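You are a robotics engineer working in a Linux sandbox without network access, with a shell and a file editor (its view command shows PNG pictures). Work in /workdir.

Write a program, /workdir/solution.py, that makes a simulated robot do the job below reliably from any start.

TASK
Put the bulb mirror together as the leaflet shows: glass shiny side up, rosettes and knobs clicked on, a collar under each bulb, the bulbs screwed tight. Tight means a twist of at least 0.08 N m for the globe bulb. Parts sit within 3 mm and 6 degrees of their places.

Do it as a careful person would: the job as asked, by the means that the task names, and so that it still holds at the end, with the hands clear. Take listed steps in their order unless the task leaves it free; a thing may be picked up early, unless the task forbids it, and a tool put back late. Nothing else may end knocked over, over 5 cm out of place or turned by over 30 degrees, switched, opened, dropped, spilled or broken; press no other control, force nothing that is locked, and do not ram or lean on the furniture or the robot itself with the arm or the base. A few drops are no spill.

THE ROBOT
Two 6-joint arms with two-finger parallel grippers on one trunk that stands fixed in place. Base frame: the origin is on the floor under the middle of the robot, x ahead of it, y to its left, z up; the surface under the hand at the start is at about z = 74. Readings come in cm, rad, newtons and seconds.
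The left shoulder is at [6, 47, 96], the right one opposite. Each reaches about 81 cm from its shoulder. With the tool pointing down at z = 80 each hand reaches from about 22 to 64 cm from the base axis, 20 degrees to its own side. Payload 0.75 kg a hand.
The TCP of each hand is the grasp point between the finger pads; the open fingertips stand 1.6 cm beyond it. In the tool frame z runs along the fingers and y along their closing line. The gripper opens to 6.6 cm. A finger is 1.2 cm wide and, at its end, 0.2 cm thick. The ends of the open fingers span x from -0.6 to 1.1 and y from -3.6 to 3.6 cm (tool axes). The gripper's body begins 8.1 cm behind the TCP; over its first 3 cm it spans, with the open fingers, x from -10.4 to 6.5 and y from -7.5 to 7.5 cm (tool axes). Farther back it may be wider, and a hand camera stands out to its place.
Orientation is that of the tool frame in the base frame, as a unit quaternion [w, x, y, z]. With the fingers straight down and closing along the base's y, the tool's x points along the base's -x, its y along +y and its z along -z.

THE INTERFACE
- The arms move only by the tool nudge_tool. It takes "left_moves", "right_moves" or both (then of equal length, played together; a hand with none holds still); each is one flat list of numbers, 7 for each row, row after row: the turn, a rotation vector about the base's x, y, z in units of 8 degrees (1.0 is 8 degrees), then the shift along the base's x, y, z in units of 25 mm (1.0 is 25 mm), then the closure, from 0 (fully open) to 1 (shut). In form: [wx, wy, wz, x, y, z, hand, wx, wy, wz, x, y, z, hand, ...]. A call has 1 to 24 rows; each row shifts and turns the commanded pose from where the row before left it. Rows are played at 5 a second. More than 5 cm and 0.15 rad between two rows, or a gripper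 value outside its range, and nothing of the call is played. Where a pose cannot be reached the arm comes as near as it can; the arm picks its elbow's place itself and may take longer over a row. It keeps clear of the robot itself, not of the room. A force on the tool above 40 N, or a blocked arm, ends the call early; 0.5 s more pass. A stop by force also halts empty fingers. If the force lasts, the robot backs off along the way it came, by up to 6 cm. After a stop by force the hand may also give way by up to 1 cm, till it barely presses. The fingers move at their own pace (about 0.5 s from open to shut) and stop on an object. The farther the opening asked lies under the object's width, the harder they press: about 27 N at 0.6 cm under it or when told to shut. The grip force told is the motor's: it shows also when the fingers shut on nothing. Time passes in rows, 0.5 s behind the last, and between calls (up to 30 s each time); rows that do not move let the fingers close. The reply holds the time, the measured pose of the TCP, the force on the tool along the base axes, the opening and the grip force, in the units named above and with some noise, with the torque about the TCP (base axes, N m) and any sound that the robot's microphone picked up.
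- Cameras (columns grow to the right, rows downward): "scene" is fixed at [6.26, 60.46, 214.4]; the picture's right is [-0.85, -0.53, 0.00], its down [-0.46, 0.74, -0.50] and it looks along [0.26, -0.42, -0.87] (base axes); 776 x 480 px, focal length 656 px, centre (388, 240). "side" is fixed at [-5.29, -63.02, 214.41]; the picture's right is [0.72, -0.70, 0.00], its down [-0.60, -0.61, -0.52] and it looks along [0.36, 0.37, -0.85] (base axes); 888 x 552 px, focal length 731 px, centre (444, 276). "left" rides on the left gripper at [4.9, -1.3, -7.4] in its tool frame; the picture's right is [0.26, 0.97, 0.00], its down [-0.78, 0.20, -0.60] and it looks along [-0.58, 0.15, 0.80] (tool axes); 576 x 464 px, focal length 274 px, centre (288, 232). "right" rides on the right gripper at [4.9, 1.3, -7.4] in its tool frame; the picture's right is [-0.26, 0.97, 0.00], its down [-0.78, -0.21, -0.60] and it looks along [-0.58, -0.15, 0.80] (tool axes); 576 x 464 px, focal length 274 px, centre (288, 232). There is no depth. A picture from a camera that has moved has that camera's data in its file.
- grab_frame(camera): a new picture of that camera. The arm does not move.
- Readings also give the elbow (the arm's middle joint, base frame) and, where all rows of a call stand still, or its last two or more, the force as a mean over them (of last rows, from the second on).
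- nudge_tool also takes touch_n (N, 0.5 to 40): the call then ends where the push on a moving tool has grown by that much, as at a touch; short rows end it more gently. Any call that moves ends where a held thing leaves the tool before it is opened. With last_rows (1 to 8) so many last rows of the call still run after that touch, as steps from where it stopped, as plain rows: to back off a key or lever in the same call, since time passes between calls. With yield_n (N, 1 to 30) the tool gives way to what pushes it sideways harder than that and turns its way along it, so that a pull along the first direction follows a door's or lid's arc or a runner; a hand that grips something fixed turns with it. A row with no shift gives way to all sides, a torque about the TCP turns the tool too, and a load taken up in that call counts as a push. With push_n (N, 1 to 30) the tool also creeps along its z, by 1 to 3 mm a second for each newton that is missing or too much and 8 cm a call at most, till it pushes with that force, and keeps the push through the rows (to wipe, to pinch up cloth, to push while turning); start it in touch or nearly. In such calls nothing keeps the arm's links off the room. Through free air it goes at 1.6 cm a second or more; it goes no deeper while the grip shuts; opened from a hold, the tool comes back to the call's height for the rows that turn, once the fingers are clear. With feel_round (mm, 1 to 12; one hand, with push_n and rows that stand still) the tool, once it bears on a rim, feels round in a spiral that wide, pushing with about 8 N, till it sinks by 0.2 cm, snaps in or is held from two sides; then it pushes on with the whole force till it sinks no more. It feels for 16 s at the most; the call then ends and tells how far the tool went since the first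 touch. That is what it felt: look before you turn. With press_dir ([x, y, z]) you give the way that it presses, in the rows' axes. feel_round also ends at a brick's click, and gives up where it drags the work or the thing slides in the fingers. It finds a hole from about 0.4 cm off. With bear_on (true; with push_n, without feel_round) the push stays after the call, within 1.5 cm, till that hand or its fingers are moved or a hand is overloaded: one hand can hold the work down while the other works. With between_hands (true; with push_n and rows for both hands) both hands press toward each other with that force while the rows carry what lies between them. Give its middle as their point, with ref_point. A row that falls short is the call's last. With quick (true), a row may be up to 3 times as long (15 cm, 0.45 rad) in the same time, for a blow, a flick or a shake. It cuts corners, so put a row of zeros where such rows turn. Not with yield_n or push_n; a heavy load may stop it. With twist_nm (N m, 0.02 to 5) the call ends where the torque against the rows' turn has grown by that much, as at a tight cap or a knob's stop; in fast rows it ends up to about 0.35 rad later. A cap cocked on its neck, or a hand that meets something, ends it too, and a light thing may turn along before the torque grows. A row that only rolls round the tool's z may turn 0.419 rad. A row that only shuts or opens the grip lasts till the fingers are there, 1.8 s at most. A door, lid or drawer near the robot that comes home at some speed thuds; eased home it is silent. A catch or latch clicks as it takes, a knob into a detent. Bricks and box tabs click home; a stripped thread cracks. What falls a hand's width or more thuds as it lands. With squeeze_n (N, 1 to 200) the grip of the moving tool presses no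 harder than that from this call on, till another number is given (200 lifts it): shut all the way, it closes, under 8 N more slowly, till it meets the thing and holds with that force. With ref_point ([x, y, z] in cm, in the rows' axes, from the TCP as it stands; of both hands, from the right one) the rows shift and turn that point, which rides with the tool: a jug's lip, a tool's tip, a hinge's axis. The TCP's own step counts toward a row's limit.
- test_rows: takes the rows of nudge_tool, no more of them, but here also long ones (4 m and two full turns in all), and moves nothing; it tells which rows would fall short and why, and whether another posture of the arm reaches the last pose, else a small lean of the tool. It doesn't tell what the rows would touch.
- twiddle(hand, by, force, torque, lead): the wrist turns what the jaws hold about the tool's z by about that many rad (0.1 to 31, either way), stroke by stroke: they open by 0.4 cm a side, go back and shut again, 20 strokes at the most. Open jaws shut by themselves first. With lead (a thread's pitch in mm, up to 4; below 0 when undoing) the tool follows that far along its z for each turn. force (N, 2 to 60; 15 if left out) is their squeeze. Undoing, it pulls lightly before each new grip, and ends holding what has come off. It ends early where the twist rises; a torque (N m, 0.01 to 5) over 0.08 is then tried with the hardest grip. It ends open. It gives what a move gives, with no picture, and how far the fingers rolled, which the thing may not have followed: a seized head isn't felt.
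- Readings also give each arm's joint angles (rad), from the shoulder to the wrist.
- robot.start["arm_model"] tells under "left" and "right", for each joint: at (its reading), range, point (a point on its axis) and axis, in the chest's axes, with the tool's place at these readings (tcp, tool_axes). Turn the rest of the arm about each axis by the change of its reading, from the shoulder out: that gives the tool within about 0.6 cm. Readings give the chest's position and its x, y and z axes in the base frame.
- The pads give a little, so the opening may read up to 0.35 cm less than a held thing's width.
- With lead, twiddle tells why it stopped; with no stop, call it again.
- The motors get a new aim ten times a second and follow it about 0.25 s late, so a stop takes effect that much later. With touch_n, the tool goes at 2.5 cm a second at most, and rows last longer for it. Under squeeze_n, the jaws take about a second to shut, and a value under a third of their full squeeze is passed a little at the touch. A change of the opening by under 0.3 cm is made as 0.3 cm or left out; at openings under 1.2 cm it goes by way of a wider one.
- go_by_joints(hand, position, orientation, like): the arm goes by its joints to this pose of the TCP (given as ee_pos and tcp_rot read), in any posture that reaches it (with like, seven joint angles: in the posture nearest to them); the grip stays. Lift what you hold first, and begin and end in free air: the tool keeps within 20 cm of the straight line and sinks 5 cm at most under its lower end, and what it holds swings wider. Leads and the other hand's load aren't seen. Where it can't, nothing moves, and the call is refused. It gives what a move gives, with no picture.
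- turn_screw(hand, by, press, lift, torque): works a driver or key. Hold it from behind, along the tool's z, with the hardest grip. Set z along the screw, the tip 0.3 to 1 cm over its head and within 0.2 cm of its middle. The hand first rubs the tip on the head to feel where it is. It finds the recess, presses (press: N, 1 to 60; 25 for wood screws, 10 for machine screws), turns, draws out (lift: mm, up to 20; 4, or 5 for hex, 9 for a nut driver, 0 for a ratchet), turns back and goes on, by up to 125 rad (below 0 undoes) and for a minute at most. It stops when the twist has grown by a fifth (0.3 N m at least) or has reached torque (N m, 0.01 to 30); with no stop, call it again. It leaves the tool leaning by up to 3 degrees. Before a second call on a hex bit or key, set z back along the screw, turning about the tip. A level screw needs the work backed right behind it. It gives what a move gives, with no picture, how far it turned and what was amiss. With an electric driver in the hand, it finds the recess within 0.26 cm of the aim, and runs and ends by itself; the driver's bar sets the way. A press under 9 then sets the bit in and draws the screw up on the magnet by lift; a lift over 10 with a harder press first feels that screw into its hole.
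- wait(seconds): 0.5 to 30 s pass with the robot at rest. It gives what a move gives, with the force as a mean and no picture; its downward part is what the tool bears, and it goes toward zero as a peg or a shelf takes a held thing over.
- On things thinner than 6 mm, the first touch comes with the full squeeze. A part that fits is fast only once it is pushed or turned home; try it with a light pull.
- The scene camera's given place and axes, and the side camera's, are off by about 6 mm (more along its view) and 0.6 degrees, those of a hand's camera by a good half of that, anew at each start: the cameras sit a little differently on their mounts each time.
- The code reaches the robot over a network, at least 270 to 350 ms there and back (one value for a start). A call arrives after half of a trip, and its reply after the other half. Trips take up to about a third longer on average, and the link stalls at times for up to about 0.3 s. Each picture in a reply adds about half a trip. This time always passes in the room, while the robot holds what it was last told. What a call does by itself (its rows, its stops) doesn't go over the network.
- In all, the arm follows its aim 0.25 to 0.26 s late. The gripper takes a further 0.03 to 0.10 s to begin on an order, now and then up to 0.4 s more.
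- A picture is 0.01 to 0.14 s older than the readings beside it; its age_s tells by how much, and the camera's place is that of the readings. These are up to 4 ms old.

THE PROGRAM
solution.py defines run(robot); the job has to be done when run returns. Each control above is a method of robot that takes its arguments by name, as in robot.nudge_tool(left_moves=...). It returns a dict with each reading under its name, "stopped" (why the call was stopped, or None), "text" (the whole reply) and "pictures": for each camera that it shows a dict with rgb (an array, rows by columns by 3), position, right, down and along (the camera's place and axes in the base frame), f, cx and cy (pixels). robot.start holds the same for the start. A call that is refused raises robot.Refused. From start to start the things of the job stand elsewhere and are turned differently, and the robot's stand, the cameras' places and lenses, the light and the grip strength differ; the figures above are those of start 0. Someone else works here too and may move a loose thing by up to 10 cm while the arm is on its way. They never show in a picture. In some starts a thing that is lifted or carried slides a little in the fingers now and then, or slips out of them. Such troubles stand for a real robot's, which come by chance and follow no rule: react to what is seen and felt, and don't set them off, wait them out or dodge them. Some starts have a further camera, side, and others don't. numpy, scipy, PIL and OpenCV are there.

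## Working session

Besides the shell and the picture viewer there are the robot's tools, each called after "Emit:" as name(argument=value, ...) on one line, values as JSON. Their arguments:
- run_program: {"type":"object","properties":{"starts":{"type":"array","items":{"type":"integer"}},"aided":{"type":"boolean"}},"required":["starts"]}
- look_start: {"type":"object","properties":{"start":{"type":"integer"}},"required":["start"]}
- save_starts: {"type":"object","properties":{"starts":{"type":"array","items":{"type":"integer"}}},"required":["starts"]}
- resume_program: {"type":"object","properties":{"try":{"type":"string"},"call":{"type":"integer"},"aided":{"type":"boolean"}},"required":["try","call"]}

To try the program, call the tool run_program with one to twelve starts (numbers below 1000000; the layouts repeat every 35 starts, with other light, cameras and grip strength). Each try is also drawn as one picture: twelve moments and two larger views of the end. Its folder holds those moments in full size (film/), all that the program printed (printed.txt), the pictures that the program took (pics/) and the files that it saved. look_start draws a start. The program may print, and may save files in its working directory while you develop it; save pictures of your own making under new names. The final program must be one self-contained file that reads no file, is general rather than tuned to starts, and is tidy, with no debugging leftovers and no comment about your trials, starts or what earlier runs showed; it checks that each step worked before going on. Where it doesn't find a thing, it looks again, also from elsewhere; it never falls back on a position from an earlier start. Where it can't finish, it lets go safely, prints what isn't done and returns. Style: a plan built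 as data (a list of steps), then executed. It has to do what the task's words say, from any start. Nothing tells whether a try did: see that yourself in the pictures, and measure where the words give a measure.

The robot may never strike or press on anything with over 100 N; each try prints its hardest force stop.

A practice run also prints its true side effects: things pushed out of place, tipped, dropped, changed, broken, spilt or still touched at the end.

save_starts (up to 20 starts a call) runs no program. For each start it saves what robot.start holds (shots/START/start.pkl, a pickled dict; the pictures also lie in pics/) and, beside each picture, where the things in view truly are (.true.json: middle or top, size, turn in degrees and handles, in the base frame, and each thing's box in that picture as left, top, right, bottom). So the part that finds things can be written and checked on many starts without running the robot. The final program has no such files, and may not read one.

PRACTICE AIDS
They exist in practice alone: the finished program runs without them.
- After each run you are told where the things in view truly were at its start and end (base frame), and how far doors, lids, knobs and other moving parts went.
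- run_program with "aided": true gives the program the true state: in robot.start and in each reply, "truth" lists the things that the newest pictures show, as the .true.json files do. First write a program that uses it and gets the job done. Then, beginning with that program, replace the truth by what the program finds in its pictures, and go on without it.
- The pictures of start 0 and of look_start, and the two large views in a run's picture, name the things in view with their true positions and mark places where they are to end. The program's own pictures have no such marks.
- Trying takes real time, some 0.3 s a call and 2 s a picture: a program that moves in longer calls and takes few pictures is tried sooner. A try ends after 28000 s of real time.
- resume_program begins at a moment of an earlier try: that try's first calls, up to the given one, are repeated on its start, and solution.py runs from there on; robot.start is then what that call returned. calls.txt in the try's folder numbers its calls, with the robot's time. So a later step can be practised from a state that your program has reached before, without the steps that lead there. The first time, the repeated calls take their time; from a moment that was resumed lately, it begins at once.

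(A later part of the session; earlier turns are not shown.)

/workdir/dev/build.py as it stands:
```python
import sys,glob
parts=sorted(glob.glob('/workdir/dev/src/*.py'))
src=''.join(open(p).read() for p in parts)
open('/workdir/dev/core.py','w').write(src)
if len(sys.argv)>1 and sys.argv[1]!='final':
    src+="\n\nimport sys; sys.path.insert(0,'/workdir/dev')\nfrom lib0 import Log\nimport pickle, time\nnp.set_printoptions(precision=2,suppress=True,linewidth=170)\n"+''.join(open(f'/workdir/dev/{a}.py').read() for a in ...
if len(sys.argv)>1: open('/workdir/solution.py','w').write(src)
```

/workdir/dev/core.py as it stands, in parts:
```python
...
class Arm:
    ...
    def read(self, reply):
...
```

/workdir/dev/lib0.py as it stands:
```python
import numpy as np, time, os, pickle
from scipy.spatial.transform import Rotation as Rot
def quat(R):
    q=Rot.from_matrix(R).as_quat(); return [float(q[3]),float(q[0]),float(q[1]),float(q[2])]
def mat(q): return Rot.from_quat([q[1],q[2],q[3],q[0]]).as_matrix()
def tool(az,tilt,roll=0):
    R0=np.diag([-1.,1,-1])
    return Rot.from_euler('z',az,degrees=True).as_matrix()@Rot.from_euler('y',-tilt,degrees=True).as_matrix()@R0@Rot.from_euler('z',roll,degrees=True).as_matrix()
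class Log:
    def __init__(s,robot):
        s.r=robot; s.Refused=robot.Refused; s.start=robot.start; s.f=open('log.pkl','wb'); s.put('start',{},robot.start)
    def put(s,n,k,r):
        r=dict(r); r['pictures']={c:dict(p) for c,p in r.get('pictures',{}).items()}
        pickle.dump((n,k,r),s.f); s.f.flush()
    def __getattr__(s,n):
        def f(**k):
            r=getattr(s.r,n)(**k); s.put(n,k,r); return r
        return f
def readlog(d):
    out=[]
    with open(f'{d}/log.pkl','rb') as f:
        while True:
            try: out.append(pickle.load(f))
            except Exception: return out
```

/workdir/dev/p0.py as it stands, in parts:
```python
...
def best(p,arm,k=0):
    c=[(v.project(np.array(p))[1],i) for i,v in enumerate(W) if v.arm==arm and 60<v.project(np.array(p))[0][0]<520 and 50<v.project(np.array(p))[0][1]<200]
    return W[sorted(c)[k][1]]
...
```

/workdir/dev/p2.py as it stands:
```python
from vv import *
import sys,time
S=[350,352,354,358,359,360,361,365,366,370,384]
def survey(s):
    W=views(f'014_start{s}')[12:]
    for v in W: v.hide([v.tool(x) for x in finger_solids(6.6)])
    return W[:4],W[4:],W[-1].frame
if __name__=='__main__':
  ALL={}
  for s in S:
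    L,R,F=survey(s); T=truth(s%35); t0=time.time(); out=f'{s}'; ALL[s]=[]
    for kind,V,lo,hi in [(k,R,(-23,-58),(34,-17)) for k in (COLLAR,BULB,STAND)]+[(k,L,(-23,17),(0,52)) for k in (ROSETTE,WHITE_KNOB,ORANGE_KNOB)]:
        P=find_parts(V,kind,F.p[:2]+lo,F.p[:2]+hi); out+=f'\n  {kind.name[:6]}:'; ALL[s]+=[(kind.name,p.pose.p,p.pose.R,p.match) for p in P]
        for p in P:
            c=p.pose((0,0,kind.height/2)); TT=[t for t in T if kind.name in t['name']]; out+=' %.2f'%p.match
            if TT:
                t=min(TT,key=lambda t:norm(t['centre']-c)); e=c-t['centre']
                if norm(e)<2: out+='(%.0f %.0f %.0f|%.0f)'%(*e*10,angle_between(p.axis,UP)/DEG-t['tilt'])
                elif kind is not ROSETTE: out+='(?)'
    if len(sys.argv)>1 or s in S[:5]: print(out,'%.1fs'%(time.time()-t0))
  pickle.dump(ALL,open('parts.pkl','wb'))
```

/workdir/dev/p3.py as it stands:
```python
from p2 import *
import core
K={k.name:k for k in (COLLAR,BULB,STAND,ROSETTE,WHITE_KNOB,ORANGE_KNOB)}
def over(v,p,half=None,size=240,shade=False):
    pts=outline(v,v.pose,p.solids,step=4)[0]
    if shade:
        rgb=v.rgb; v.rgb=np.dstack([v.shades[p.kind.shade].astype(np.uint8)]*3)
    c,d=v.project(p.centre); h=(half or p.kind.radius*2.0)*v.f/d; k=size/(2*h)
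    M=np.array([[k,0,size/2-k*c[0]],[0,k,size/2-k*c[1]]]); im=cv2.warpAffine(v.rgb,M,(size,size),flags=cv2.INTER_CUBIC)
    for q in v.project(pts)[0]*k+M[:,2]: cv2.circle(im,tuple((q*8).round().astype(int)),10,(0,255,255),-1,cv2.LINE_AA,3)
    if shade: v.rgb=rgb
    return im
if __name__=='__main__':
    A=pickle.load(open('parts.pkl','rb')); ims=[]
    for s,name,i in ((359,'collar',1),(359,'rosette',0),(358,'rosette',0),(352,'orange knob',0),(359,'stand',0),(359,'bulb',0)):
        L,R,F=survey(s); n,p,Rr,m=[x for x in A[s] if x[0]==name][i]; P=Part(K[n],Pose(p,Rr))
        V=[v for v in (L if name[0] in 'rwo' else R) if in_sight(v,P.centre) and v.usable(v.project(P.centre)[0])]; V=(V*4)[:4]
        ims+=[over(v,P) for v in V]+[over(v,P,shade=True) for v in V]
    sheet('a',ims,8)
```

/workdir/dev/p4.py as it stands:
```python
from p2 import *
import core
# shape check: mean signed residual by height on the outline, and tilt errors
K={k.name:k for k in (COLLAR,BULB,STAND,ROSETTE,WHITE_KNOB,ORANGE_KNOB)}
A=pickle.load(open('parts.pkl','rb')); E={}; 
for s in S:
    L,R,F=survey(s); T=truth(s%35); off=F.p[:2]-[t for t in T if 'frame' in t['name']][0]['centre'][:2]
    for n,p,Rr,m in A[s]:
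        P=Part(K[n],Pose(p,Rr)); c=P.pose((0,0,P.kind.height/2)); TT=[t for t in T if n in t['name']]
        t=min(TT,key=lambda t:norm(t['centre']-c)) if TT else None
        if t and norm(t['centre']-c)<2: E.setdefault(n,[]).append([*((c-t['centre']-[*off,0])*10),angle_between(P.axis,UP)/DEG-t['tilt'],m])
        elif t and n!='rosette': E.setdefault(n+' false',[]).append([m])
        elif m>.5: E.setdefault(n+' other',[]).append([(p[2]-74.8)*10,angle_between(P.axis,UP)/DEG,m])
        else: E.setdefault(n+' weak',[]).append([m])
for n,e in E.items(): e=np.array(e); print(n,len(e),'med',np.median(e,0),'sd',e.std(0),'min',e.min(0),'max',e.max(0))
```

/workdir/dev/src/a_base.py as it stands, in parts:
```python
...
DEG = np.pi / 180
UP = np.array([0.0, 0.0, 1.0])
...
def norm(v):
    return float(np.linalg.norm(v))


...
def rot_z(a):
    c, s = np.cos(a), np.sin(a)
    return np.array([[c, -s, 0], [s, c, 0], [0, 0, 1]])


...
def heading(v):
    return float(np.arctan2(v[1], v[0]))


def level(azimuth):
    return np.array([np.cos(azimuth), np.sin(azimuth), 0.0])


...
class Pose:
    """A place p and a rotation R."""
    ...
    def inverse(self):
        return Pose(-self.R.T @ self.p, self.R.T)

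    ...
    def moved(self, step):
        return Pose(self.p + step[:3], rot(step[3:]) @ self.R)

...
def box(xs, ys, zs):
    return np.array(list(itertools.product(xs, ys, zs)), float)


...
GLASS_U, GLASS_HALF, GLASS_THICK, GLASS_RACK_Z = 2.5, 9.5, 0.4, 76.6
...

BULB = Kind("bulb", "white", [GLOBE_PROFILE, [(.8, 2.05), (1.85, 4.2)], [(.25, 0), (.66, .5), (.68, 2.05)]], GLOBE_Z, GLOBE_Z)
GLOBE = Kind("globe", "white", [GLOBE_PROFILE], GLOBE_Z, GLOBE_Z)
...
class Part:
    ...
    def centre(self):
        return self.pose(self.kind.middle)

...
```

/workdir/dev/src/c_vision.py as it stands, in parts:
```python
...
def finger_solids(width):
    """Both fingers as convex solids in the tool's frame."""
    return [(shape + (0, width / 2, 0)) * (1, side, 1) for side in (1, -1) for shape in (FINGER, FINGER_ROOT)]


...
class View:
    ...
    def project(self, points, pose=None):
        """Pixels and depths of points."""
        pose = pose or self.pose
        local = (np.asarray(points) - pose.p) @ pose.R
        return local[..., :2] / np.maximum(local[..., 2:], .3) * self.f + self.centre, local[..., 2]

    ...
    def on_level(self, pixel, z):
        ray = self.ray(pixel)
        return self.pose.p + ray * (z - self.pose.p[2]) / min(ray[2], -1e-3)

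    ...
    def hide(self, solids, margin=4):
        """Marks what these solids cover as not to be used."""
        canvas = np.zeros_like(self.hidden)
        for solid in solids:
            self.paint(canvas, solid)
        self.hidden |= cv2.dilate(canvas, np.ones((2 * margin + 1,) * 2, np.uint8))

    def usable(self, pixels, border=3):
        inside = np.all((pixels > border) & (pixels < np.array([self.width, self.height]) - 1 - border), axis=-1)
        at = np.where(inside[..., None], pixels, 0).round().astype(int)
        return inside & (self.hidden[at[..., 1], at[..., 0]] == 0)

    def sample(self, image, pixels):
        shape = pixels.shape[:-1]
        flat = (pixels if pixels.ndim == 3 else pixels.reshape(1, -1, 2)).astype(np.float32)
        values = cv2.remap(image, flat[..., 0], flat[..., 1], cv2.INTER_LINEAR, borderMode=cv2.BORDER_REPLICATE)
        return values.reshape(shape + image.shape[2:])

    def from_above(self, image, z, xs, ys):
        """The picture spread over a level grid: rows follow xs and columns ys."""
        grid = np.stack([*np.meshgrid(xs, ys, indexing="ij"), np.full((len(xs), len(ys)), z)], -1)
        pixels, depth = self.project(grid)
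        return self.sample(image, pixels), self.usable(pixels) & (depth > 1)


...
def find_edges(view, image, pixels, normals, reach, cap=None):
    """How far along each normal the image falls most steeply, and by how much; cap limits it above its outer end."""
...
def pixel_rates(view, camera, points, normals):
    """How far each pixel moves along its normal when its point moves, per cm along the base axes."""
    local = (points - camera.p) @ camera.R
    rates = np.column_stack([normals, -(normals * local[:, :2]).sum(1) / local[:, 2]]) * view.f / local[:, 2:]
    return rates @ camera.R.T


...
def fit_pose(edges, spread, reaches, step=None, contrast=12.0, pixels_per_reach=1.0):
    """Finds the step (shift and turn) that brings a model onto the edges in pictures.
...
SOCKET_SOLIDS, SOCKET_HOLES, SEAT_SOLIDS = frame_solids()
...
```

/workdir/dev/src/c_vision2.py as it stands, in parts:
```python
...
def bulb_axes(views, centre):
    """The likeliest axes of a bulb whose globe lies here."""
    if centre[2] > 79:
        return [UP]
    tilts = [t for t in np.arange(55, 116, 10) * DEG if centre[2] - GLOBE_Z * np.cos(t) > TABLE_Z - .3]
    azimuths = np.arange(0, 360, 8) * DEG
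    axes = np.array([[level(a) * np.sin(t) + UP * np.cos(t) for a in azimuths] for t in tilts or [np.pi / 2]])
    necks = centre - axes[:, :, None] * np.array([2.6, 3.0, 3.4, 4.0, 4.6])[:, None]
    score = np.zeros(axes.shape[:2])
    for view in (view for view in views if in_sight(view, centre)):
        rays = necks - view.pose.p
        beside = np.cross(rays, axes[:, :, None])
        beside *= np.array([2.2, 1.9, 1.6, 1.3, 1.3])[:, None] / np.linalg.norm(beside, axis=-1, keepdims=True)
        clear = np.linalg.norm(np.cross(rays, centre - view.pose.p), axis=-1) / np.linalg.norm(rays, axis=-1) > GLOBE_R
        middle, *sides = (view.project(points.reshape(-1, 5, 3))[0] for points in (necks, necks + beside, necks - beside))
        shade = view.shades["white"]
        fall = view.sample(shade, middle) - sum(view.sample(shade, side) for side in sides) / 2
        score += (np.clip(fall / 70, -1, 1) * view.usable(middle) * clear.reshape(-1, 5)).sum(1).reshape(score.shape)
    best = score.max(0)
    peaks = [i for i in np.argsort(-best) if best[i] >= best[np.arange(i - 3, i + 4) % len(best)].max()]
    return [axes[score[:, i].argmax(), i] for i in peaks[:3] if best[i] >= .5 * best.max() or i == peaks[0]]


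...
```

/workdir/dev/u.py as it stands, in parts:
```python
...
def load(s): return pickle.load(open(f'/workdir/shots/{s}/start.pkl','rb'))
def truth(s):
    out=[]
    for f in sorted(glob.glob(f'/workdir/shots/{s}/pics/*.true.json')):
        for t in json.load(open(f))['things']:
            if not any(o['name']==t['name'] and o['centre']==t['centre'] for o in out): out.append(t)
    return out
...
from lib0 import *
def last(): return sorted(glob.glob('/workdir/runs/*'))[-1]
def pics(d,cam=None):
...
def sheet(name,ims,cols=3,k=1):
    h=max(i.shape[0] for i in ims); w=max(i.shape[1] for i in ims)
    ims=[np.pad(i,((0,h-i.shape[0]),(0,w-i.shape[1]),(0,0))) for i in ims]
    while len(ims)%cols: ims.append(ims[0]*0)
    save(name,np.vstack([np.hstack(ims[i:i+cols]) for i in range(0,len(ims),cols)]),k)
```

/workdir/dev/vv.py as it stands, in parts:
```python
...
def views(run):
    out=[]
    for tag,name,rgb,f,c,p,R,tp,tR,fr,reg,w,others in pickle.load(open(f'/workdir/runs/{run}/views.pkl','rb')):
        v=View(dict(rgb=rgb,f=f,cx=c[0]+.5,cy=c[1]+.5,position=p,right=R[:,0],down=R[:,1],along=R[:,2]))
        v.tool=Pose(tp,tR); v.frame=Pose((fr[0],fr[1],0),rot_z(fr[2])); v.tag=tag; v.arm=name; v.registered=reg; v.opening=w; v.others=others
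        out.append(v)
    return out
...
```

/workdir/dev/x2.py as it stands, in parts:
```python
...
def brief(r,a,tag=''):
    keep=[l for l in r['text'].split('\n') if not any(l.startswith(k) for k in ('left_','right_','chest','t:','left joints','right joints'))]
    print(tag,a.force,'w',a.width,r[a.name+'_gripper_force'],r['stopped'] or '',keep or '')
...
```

View /workdir/v/a.png

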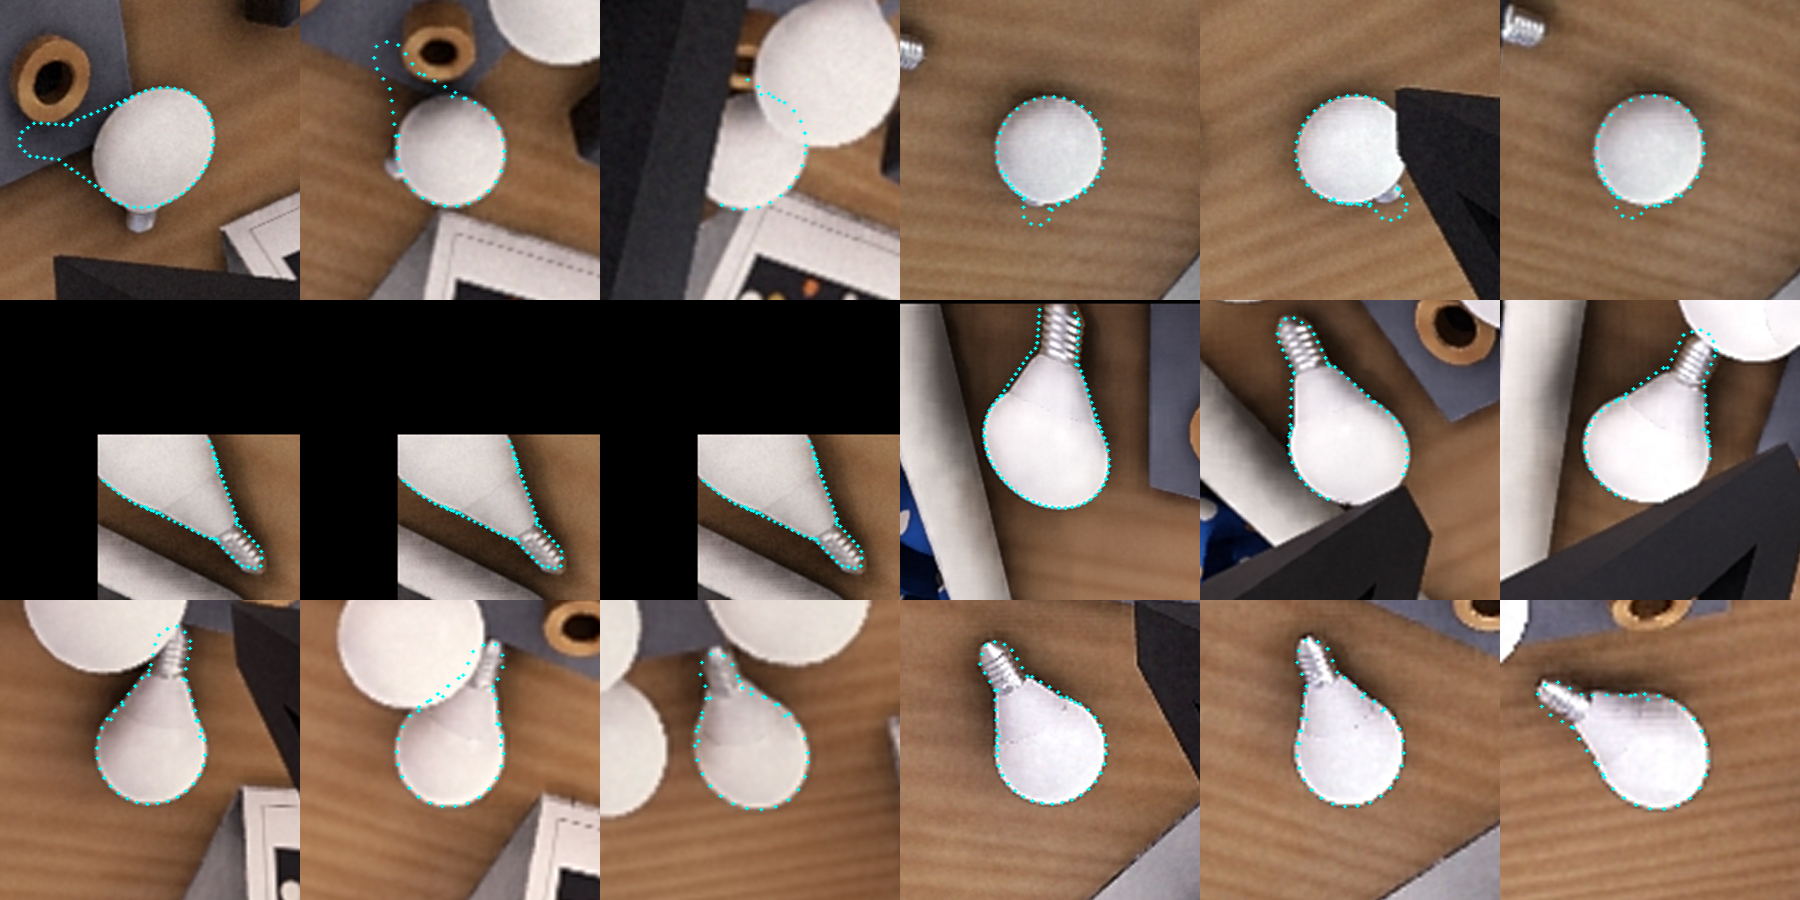

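```bash
cd /workdir/dev; python3 - <<'EOF'
s=open('src/c_vision2.py').read()
s=s.replace('''        fall = view.sample(shade, middle) - sum(view.sample(shade, side) for side in sides) / 2
        score += (np.clip(fall / 70, -1, 1) * view''','''        inside = view.sample(shade, middle)
        fall = np.minimum(inside - sum(view.sample(shade, side) for side in sides) / 2 - 20, inside - (140, 140, 130, 105, 95))
        score += (np.clip(fall / 50, -1, 1) * view''')
s=s.replace("for i in peaks[:3] if best[i] >= .5 * best.max() or i == peaks[0]]","for i in peaks[:3] if best[i] >= best.max() - 3]")
s+='''

def glass_edges(view, pose):
    """Points along the edges of the glass that face the camera, with their pixels and normals; pose is at its middle."""
    along = np.arange(-GLASS_HALF + .6, GLASS_HALF - .5, .45)
    camera, points, ways = pose.inverse()(view.pose.p), [], []
    for quarter, face in itertools.product(range(4), (1, -1)):
        out, way = level(quarter * np.pi / 2), level((quarter + 1) * np.pi / 2)
        if camera @ out > GLASS_HALF + 2 or camera[2] * face > 0:
            points.append(out * GLASS_HALF + UP * face * GLASS_THICK / 2 + way * along[:, None])
            ways.append(np.tile(way, (len(along), 1)))
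    points, ways = pose(np.vstack(points)), np.vstack(ways) @ pose.R.T
    (pixels, depth), ahead = view.project(points), view.project(points + .1 * ways)[0]
    normals = (ahead - pixels)[:, ::-1] * (1, -1) / (np.linalg.norm(ahead - pixels, axis=1, keepdims=True) + 1e-9)
    keep = view.usable(pixels) & (depth > 5)
    return points[keep], pixels[keep], normals[keep]


def fit_glass(views, guesses, spread, reaches=(6, 4, 2.5, 1.5, 1.5)):
    """The pose of the glass's middle that best fits the pictures, and the share of its edges found there."""
    def fitted(guess):
        def edges(step, reach):
            pose, found = guess.moved(step), [(np.zeros((0, 6)), np.zeros(0), np.zeros(0))]
            for view in views:
                points, pixels, normals = glass_edges(view, pose)
                if len(points):
                    rates = pixel_rates(view, view.pose, points, normals)
                    found.append((np.hstack([rates, np.cross(points - pose.p, rates)]),
                                  *find_edges(view, view.colour, pixels, normals, reach)))
            return [np.concatenate(column) for column in zip(*found)]
        fit = fit_pose(edges, np.diag(np.array(spread) ** 2), reaches, contrast=14)
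        return guess.moved(fit.step), fit.share * min(1, fit.count / 80)
    return max(map(fitted, guesses), key=lambda result: result[1])


def find_glass(views, low, high, z):
    """Poses at which a level glass with its top at this height would best fit the edges in the pictures."""
    cell = .2
    xs, ys = np.arange(low[0], high[0], cell), np.arange(low[1], high[1], cell)
    total, weight = np.zeros((2, len(xs), len(ys)), np.float32), np.full((len(xs), len(ys)), .7, np.float32)
    for view in views:
        top, seen = view.from_above(view.colour, z, xs, ys)
        for axis in (0, 1):
            total[axis] += np.clip(np.linalg.norm(np.gradient(top, axis=axis), axis=2) / 15, 0, 1) * seen
        weight += seen
    slopes = [cv2.GaussianBlur(part / weight, (0, 0), .8) for part in total]
    grid = np.stack(np.meshgrid(*[np.arange(-13.6, 13.7, cell)] * 2, indexing="ij"), -1)
    found = []
    for turn in np.arange(-45, 45, 1.5) * DEG:
        local = abs(grid @ rot_z(turn)[:2, :2])
        sides = [(np.exp(-((local[..., i] - GLASS_HALF) / .25) ** 2) * (local[..., 1 - i] < GLASS_HALF)).astype(np.float32) for i in (0, 1)]
        scores = sum(cv2.matchTemplate(slope, side, cv2.TM_CCORR) for slope, side in zip(slopes, sides))
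        i, j = np.unravel_index(scores.argmax(), scores.shape)
        found.append((scores[i, j], Pose((xs[i] + 13.6, ys[j] + 13.6, z - GLASS_THICK / 2), rot_z(turn))))
    return [pose for _, pose in sorted(found, key=lambda entry: -entry[0])[:3]]
'''
open('src/c_vision2.py','w').write(s)
s=open('src/a_base.py').read()
s=s.replace("[(.25, 0), (.66, .5), (.68, 2.05)]","[(.25, 0), (.61, .5), (.62, 2.05)]").replace("[(.8, 2.05), (1.85, 4.2)]","[(.77, 2.05), (1.83, 4.2)]")
open('src/a_base.py','w').write(s)
EOF
python3 build.py; python3 p2.py >/dev/null; python3 p4.py | grep bulb; cat > p6.py <<'EOF'
from p3 import *
A=pickle.load(open('parts.pkl','rb')); ims=[]
for s in S:
    L,R,F=survey(s); T=truth(s%35); off=F.p[:2]-[t for t in T if 'frame' in t['name']][0]['centre'][:2]; g=[t for t in T if 'glass' in t['name']][0]
    t0=time.time(); G=find_glass(L,F.p[:2]+(-22,10),F.p[:2]+(34,58),77.0); P,m=fit_glass(L,G,[.4,.4,.15,.003,.003,.03])
    print(s,(P.p-g['centre']-[*off,0])*10,'%.1f'%(heading(P.R[:,0])/DEG),g['yaw'],'%.2f %.1fs'%(m,time.time()-t0))
    if s in (350,354,359,365,366,361):
        V=views(f'014_start{s}'); parts=[Part(K[n],Pose(p,Rr)) for n,p,Rr,m in A[s] if m>.5]
        xs,ys,zs=np.arange(15,100,.5),np.arange(-75,75,.5),np.arange(76,101,1.5)
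        H=np.full((len(xs),len(ys)),74.0); M=[]
        for v in V:
            v.hide([v.tool(x) for x in finger_solids(6.6)])
            v.hide(sum([p.solids for p in parts if p.kind.shade=='white'],[])+[P(box((-9.6,9.6),(-9.6,9.6),(0,)))]+[F(x) for x in SOCKET_SOLIDS+sum(SEAT_SOLIDS,[])],2)
            M.append(cv2.dilate((v.shades['white']>120).astype(np.uint8),np.ones((7,7)))*np.float32(1))
        below=np.ones(H.shape,bool)
        for z in zs:
            n=np.zeros(H.shape); w=np.zeros(H.shape)
            for v,m in zip(V,M):
                top,seen=v.from_above(m,z,xs,ys); n+=seen; w+=seen*(top>.5)
            occ=(w==n)&(n>=2)&below; H[occ]=z+1; below=cv2.dilate(occ.astype(np.uint8),np.ones((5,5)))>0
        im=cv2.applyColorMap(((H-74)*9).astype(np.uint8),cv2.COLORMAP_TURBO)[...,::-1].copy()
        for p in parts: cv2.circle(im,(int((p.centre[1]+75)*2),int((p.centre[0]-15)*2)),int(p.kind.radius*2),(255,255,255),1)
        cv2.polylines(im,[((F(box((-14.5,14.5),(-18,18),(0,)))[[0,1,3,2]][:,1::-1]-[-75,15])*2).astype(np.int32)],True,(255,255,255))
        ims.append(im[::-1,::-1])
sheet('a',ims,2,3)
EOF
python3 p6.py
```

```text
bulb 65 med [-0.35  0.34  2.39  0.89  0.87] sd [1.92 0.89 1.38 2.26 0.05] min [-9.31 -2.83  0.66 -4.27  0.79] max [2.01 4.21 7.72 5.89 0.95]
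bulb false 16 med [0.34] sd [0.12] min [0.3] max [0.82]
350 [-0.58  0.03  0.6 ] -1.0 -91.0 0.84 0.5s
352 [-1.4  -0.1   0.52] 0.1 -90.0 0.89 0.3s
354 [-1.98  0.37  0.11] -2.1 -92.0 0.83 0.3s
358 [1.14 0.46 0.66] 0.8 -89.0 0.87 0.3s
359 [-1.45  0.12  0.31] -0.9 -91.0 0.91 0.3s
360 [-0.71  0.01  0.4 ] 0.0 -90.0 0.88 0.3s
361 [ 0.44 -0.15  0.47] -0.0 -90.0 0.87 0.3s
365 [-0.19  0.28  0.19] -1.8 -92.0 0.85 0.3s
366 [ 2.07 -0.37  0.24] -0.5 -90.0 0.87 0.3s
370 [-1.48 -0.1   0.77] 0.3 -90.0 0.89 0.3s
384 [-1.48 -0.14  0.06] -0.6 -91.0 0.87 0.3s
```

View /workdir/v/a.png

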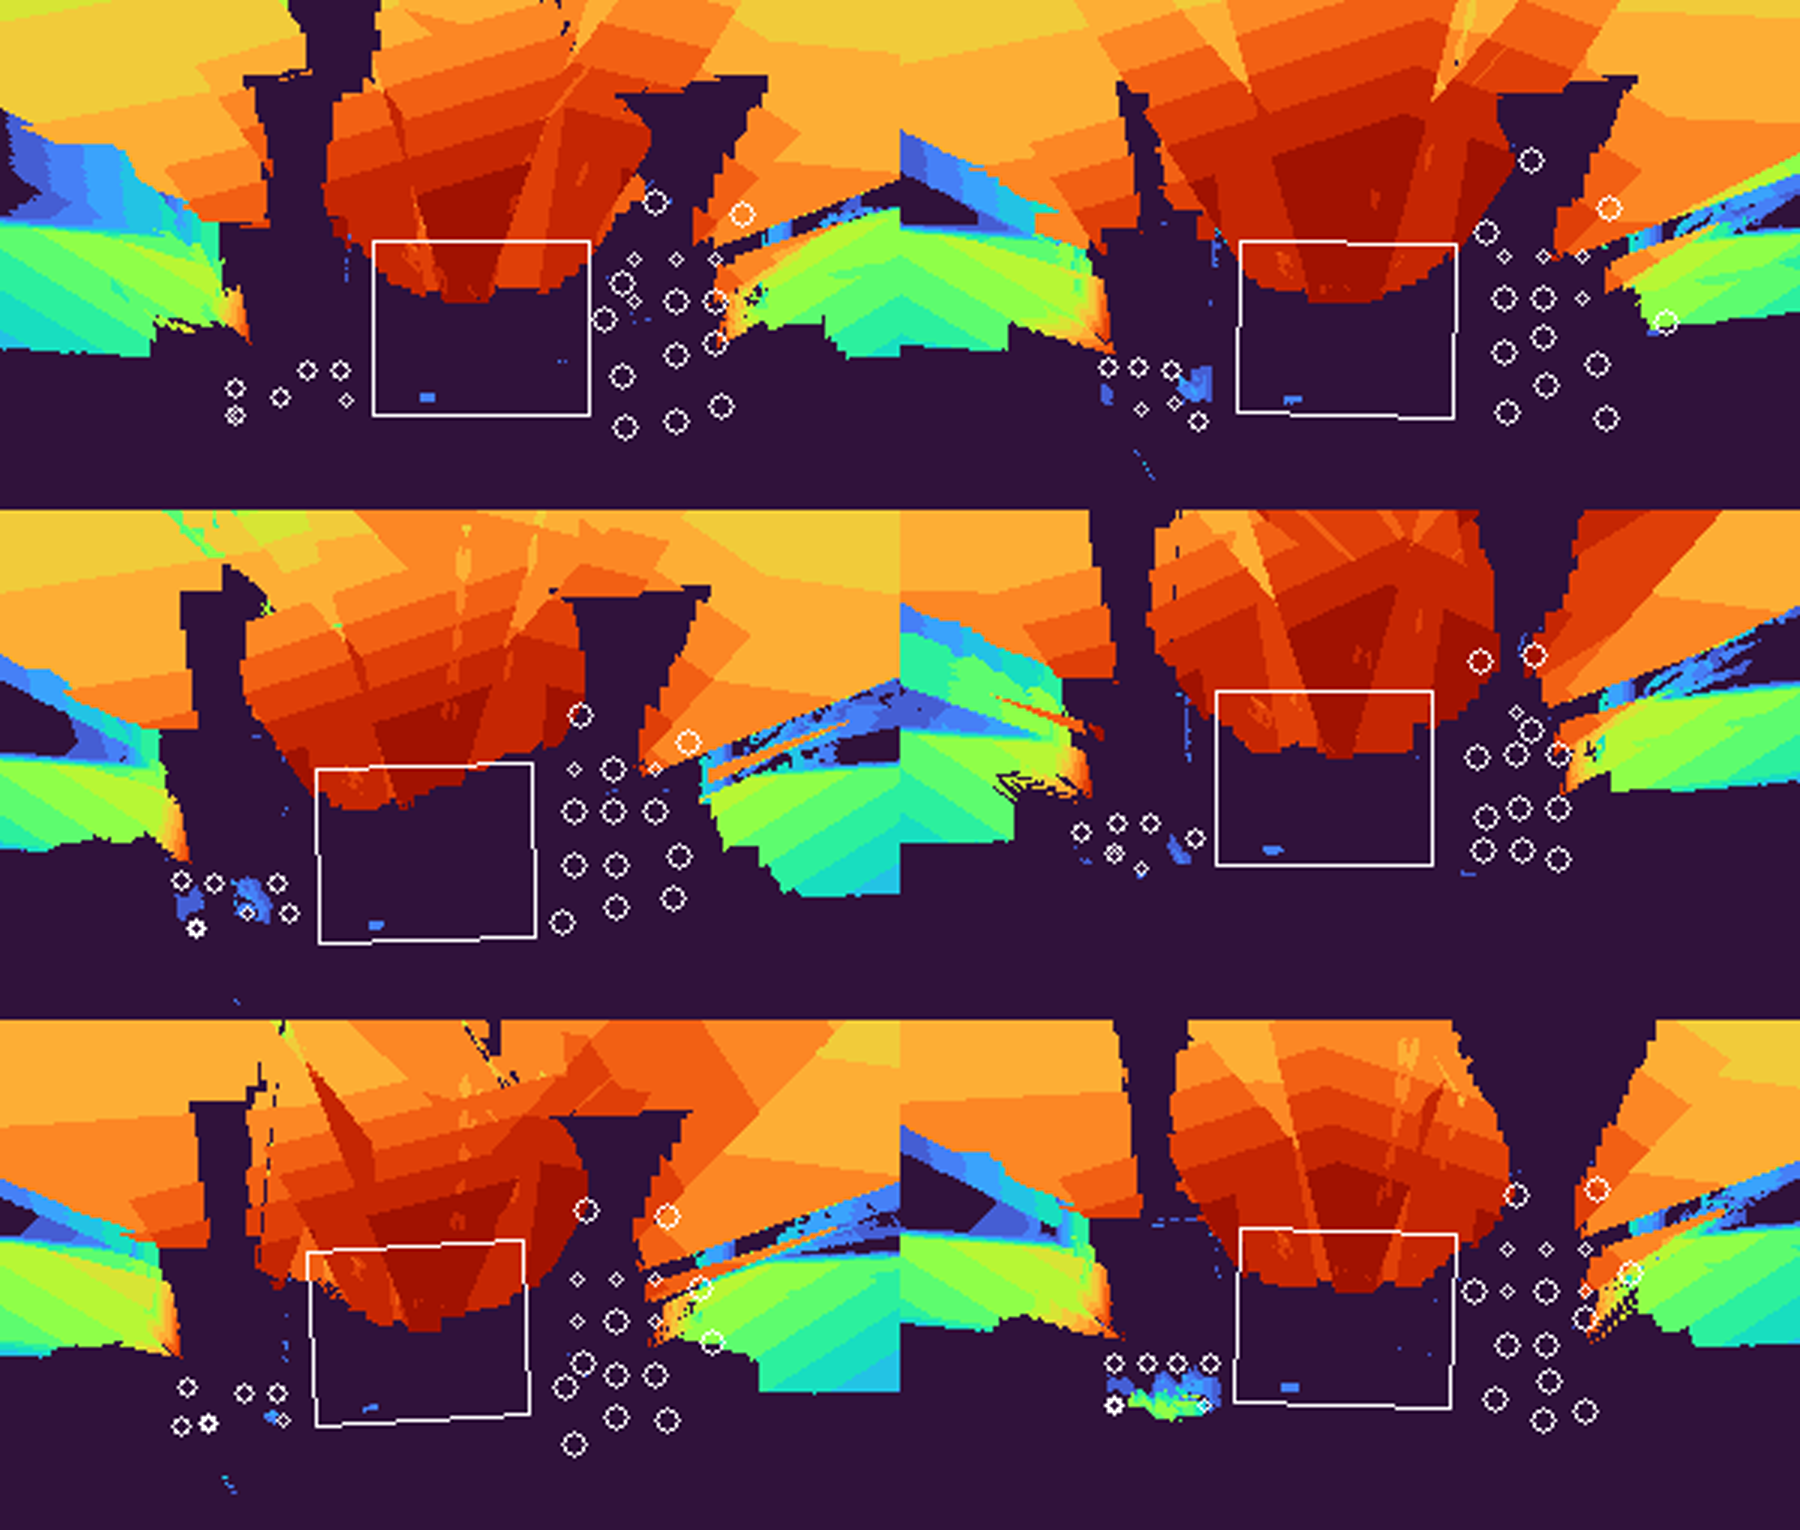

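```bash
cd /workdir/dev; python3 - <<'EOF'
from u import *
import re,collections
c=collections.Counter()
for d in sorted(glob.glob('/workdir/runs/*')):
    try: L=readlog(d)
    except Exception: continue
    for n,k,r in L[1:]:
        for l in r.get('text','').split('\n'):
            if not any(l.startswith(k) for k in ('left_','right_','chest','t:','left joints','right joints')): c[re.sub(r'[-\d.]+','#',l)[:210]]+=1
for l,n in c.most_common(22): print(n,l)
print([k for k in L[-2][2]])
from vv import *
V=views('016_start426'); v=V[-1]
for px in ((218,116),(232,114),(266,242),(327,89),(340,87),(347,198)): print(v.on_level(np.array(px),76.6)-[50.5,36.3,0])
EOF
```

```text
900 taken
45 every row is in reach
36 right hand would fall short: row # (row #: the arm would meet the robot's body; short by # cm and # rad; no clear posture reaches the last pose from here)
27 right hand would fall short: row # (row #: the arm would meet the robot's body; short by # cm and # rad; no clear posture reaches the last pose from here; it does with the tool turned by [#, #, #] rad about the
13 stops so far: #, the hardest at # N
8 fingers rolled: #
8 strokes: #
2 stopped: it turns too hard, or the strokes slip, at about # N m
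2 stopped: the grip shut on nothing
2 stopped in row # (right hand): the held thing left the tool; the commanded pose is now the measured one
2 left hand out of reach, approached as far as the arm can: row # (row #: the arm would meet the robot's body; short by # cm and # rad)
1 right hand out of reach, approached as far as the arm can: row # (row #: the arm would meet the robot's body; short by # cm and # rad)
1 heard: snap
1 stopped in row # (left hand): the force on the tool passed its limit at # N (the readings are from after the stop); the commanded pose is now the measured one
1 stopped in row # (left hand): the force on the tool passed its limit at # N (the readings are from after the stop) (hand on the other arm); the commanded pose is now the measured one
['stopped', 'text', 't', 'left_ee_pos', 'left_tcp_rot', 'left_ft_force', 'left_moment', 'left_width', 'left_gripper_force', 'left_joint angles', 'left_elbow', 'right_ee_pos', 'right_tcp_rot', 'right_ft_force', 'right_moment', 'right_width', 'right_gripper_force', 'right_joint angles', 'right_elbow', 'chest position', 'chest axes', 'truth', 'pictures']
[-7.69 -4.68 76.6 ]
[-7.53 -3.45 76.6 ]
[ 6.79 -5.03 76.6 ]
[-7.27  4.8  76.6 ]
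[-7.13  5.85 76.6 ]
[ 3.42  4.96 76.6 ]
```

```bash
cd /workdir; ls; ls dev dev/src; wc -l dev/src/*.py dev/*.py; cat dev/build.py
```

```text
dev
pics
runs
shots
solution.py
start0
v
dev:
__pycache__
ba0.pkl
ba0.py
build.py
core.py
fing.py
fing2.py
k2.py
kin0.py
kin1.py
lib0.py
p0.py
p1.py
p2.py
p3.py
p4.py
p5.py
p6.py
parts.pkl
src
t1.py
t2.py
t3.py
t4.py
t5.py
t6.py
u.py
vv.py
x0.py
x1.py
x2.py
x3.py
x4.py
x5.py
x6.py
x7.py
x8.py
x9.py

dev/src:
a_base.py
b_arm.py
c_vision.py
c_vision2.py
d_eyes.py
   178 dev/src/a_base.py
   255 dev/src/b_arm.py
   296 dev/src/c_vision.py
   214 dev/src/c_vision2.py
   128 dev/src/d_eyes.py
   125 dev/ba0.py
     7 dev/build.py
  1071 dev/core.py
    19 dev/fing.py
    46 dev/fing2.py
    21 dev/k2.py
    21 dev/kin0.py
    41 dev/kin1.py
    24 dev/lib0.py
    12 dev/p0.py
    24 dev/p1.py
    21 dev/p2.py
    19 dev/p3.py
    15 dev/p4.py
    23 dev/p5.py
    25 dev/p6.py
    19 dev/t1.py
    23 dev/t2.py
    25 dev/t3.py
    28 dev/t4.py
    18 dev/t5.py
    11 dev/t6.py
    28 dev/u.py
    26 dev/vv.py
    30 dev/x0.py
    20 dev/x1.py
    24 dev/x2.py
    29 dev/x3.py
    73 dev/x4.py
    25 dev/x5.py
    63 dev/x6.py
    18 dev/x7.py
    14 dev/x8.py
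    54 dev/x9.py
  3113 total
import sys,glob
parts=sorted(glob.glob('/workdir/dev/src/*.py'))
src=''.join(open(p).read() for p in parts)
open('/workdir/dev/core.py','w').write(src)
if len(sys.argv)>1 and sys.argv[1]!='final':
    src+="\n\nimport sys; sys.path.insert(0,'/workdir/dev')\nfrom lib0 import Log\nimport pickle, time\nnp.set_printoptions(precision=2,suppress=True,linewidth=170)\n"+''.join(open(f'/workdir/dev/{a}.py').read() for a in sys.argv[1:])
if len(sys.argv)>1: open('/workdir/solution.py','w').write(src)
```

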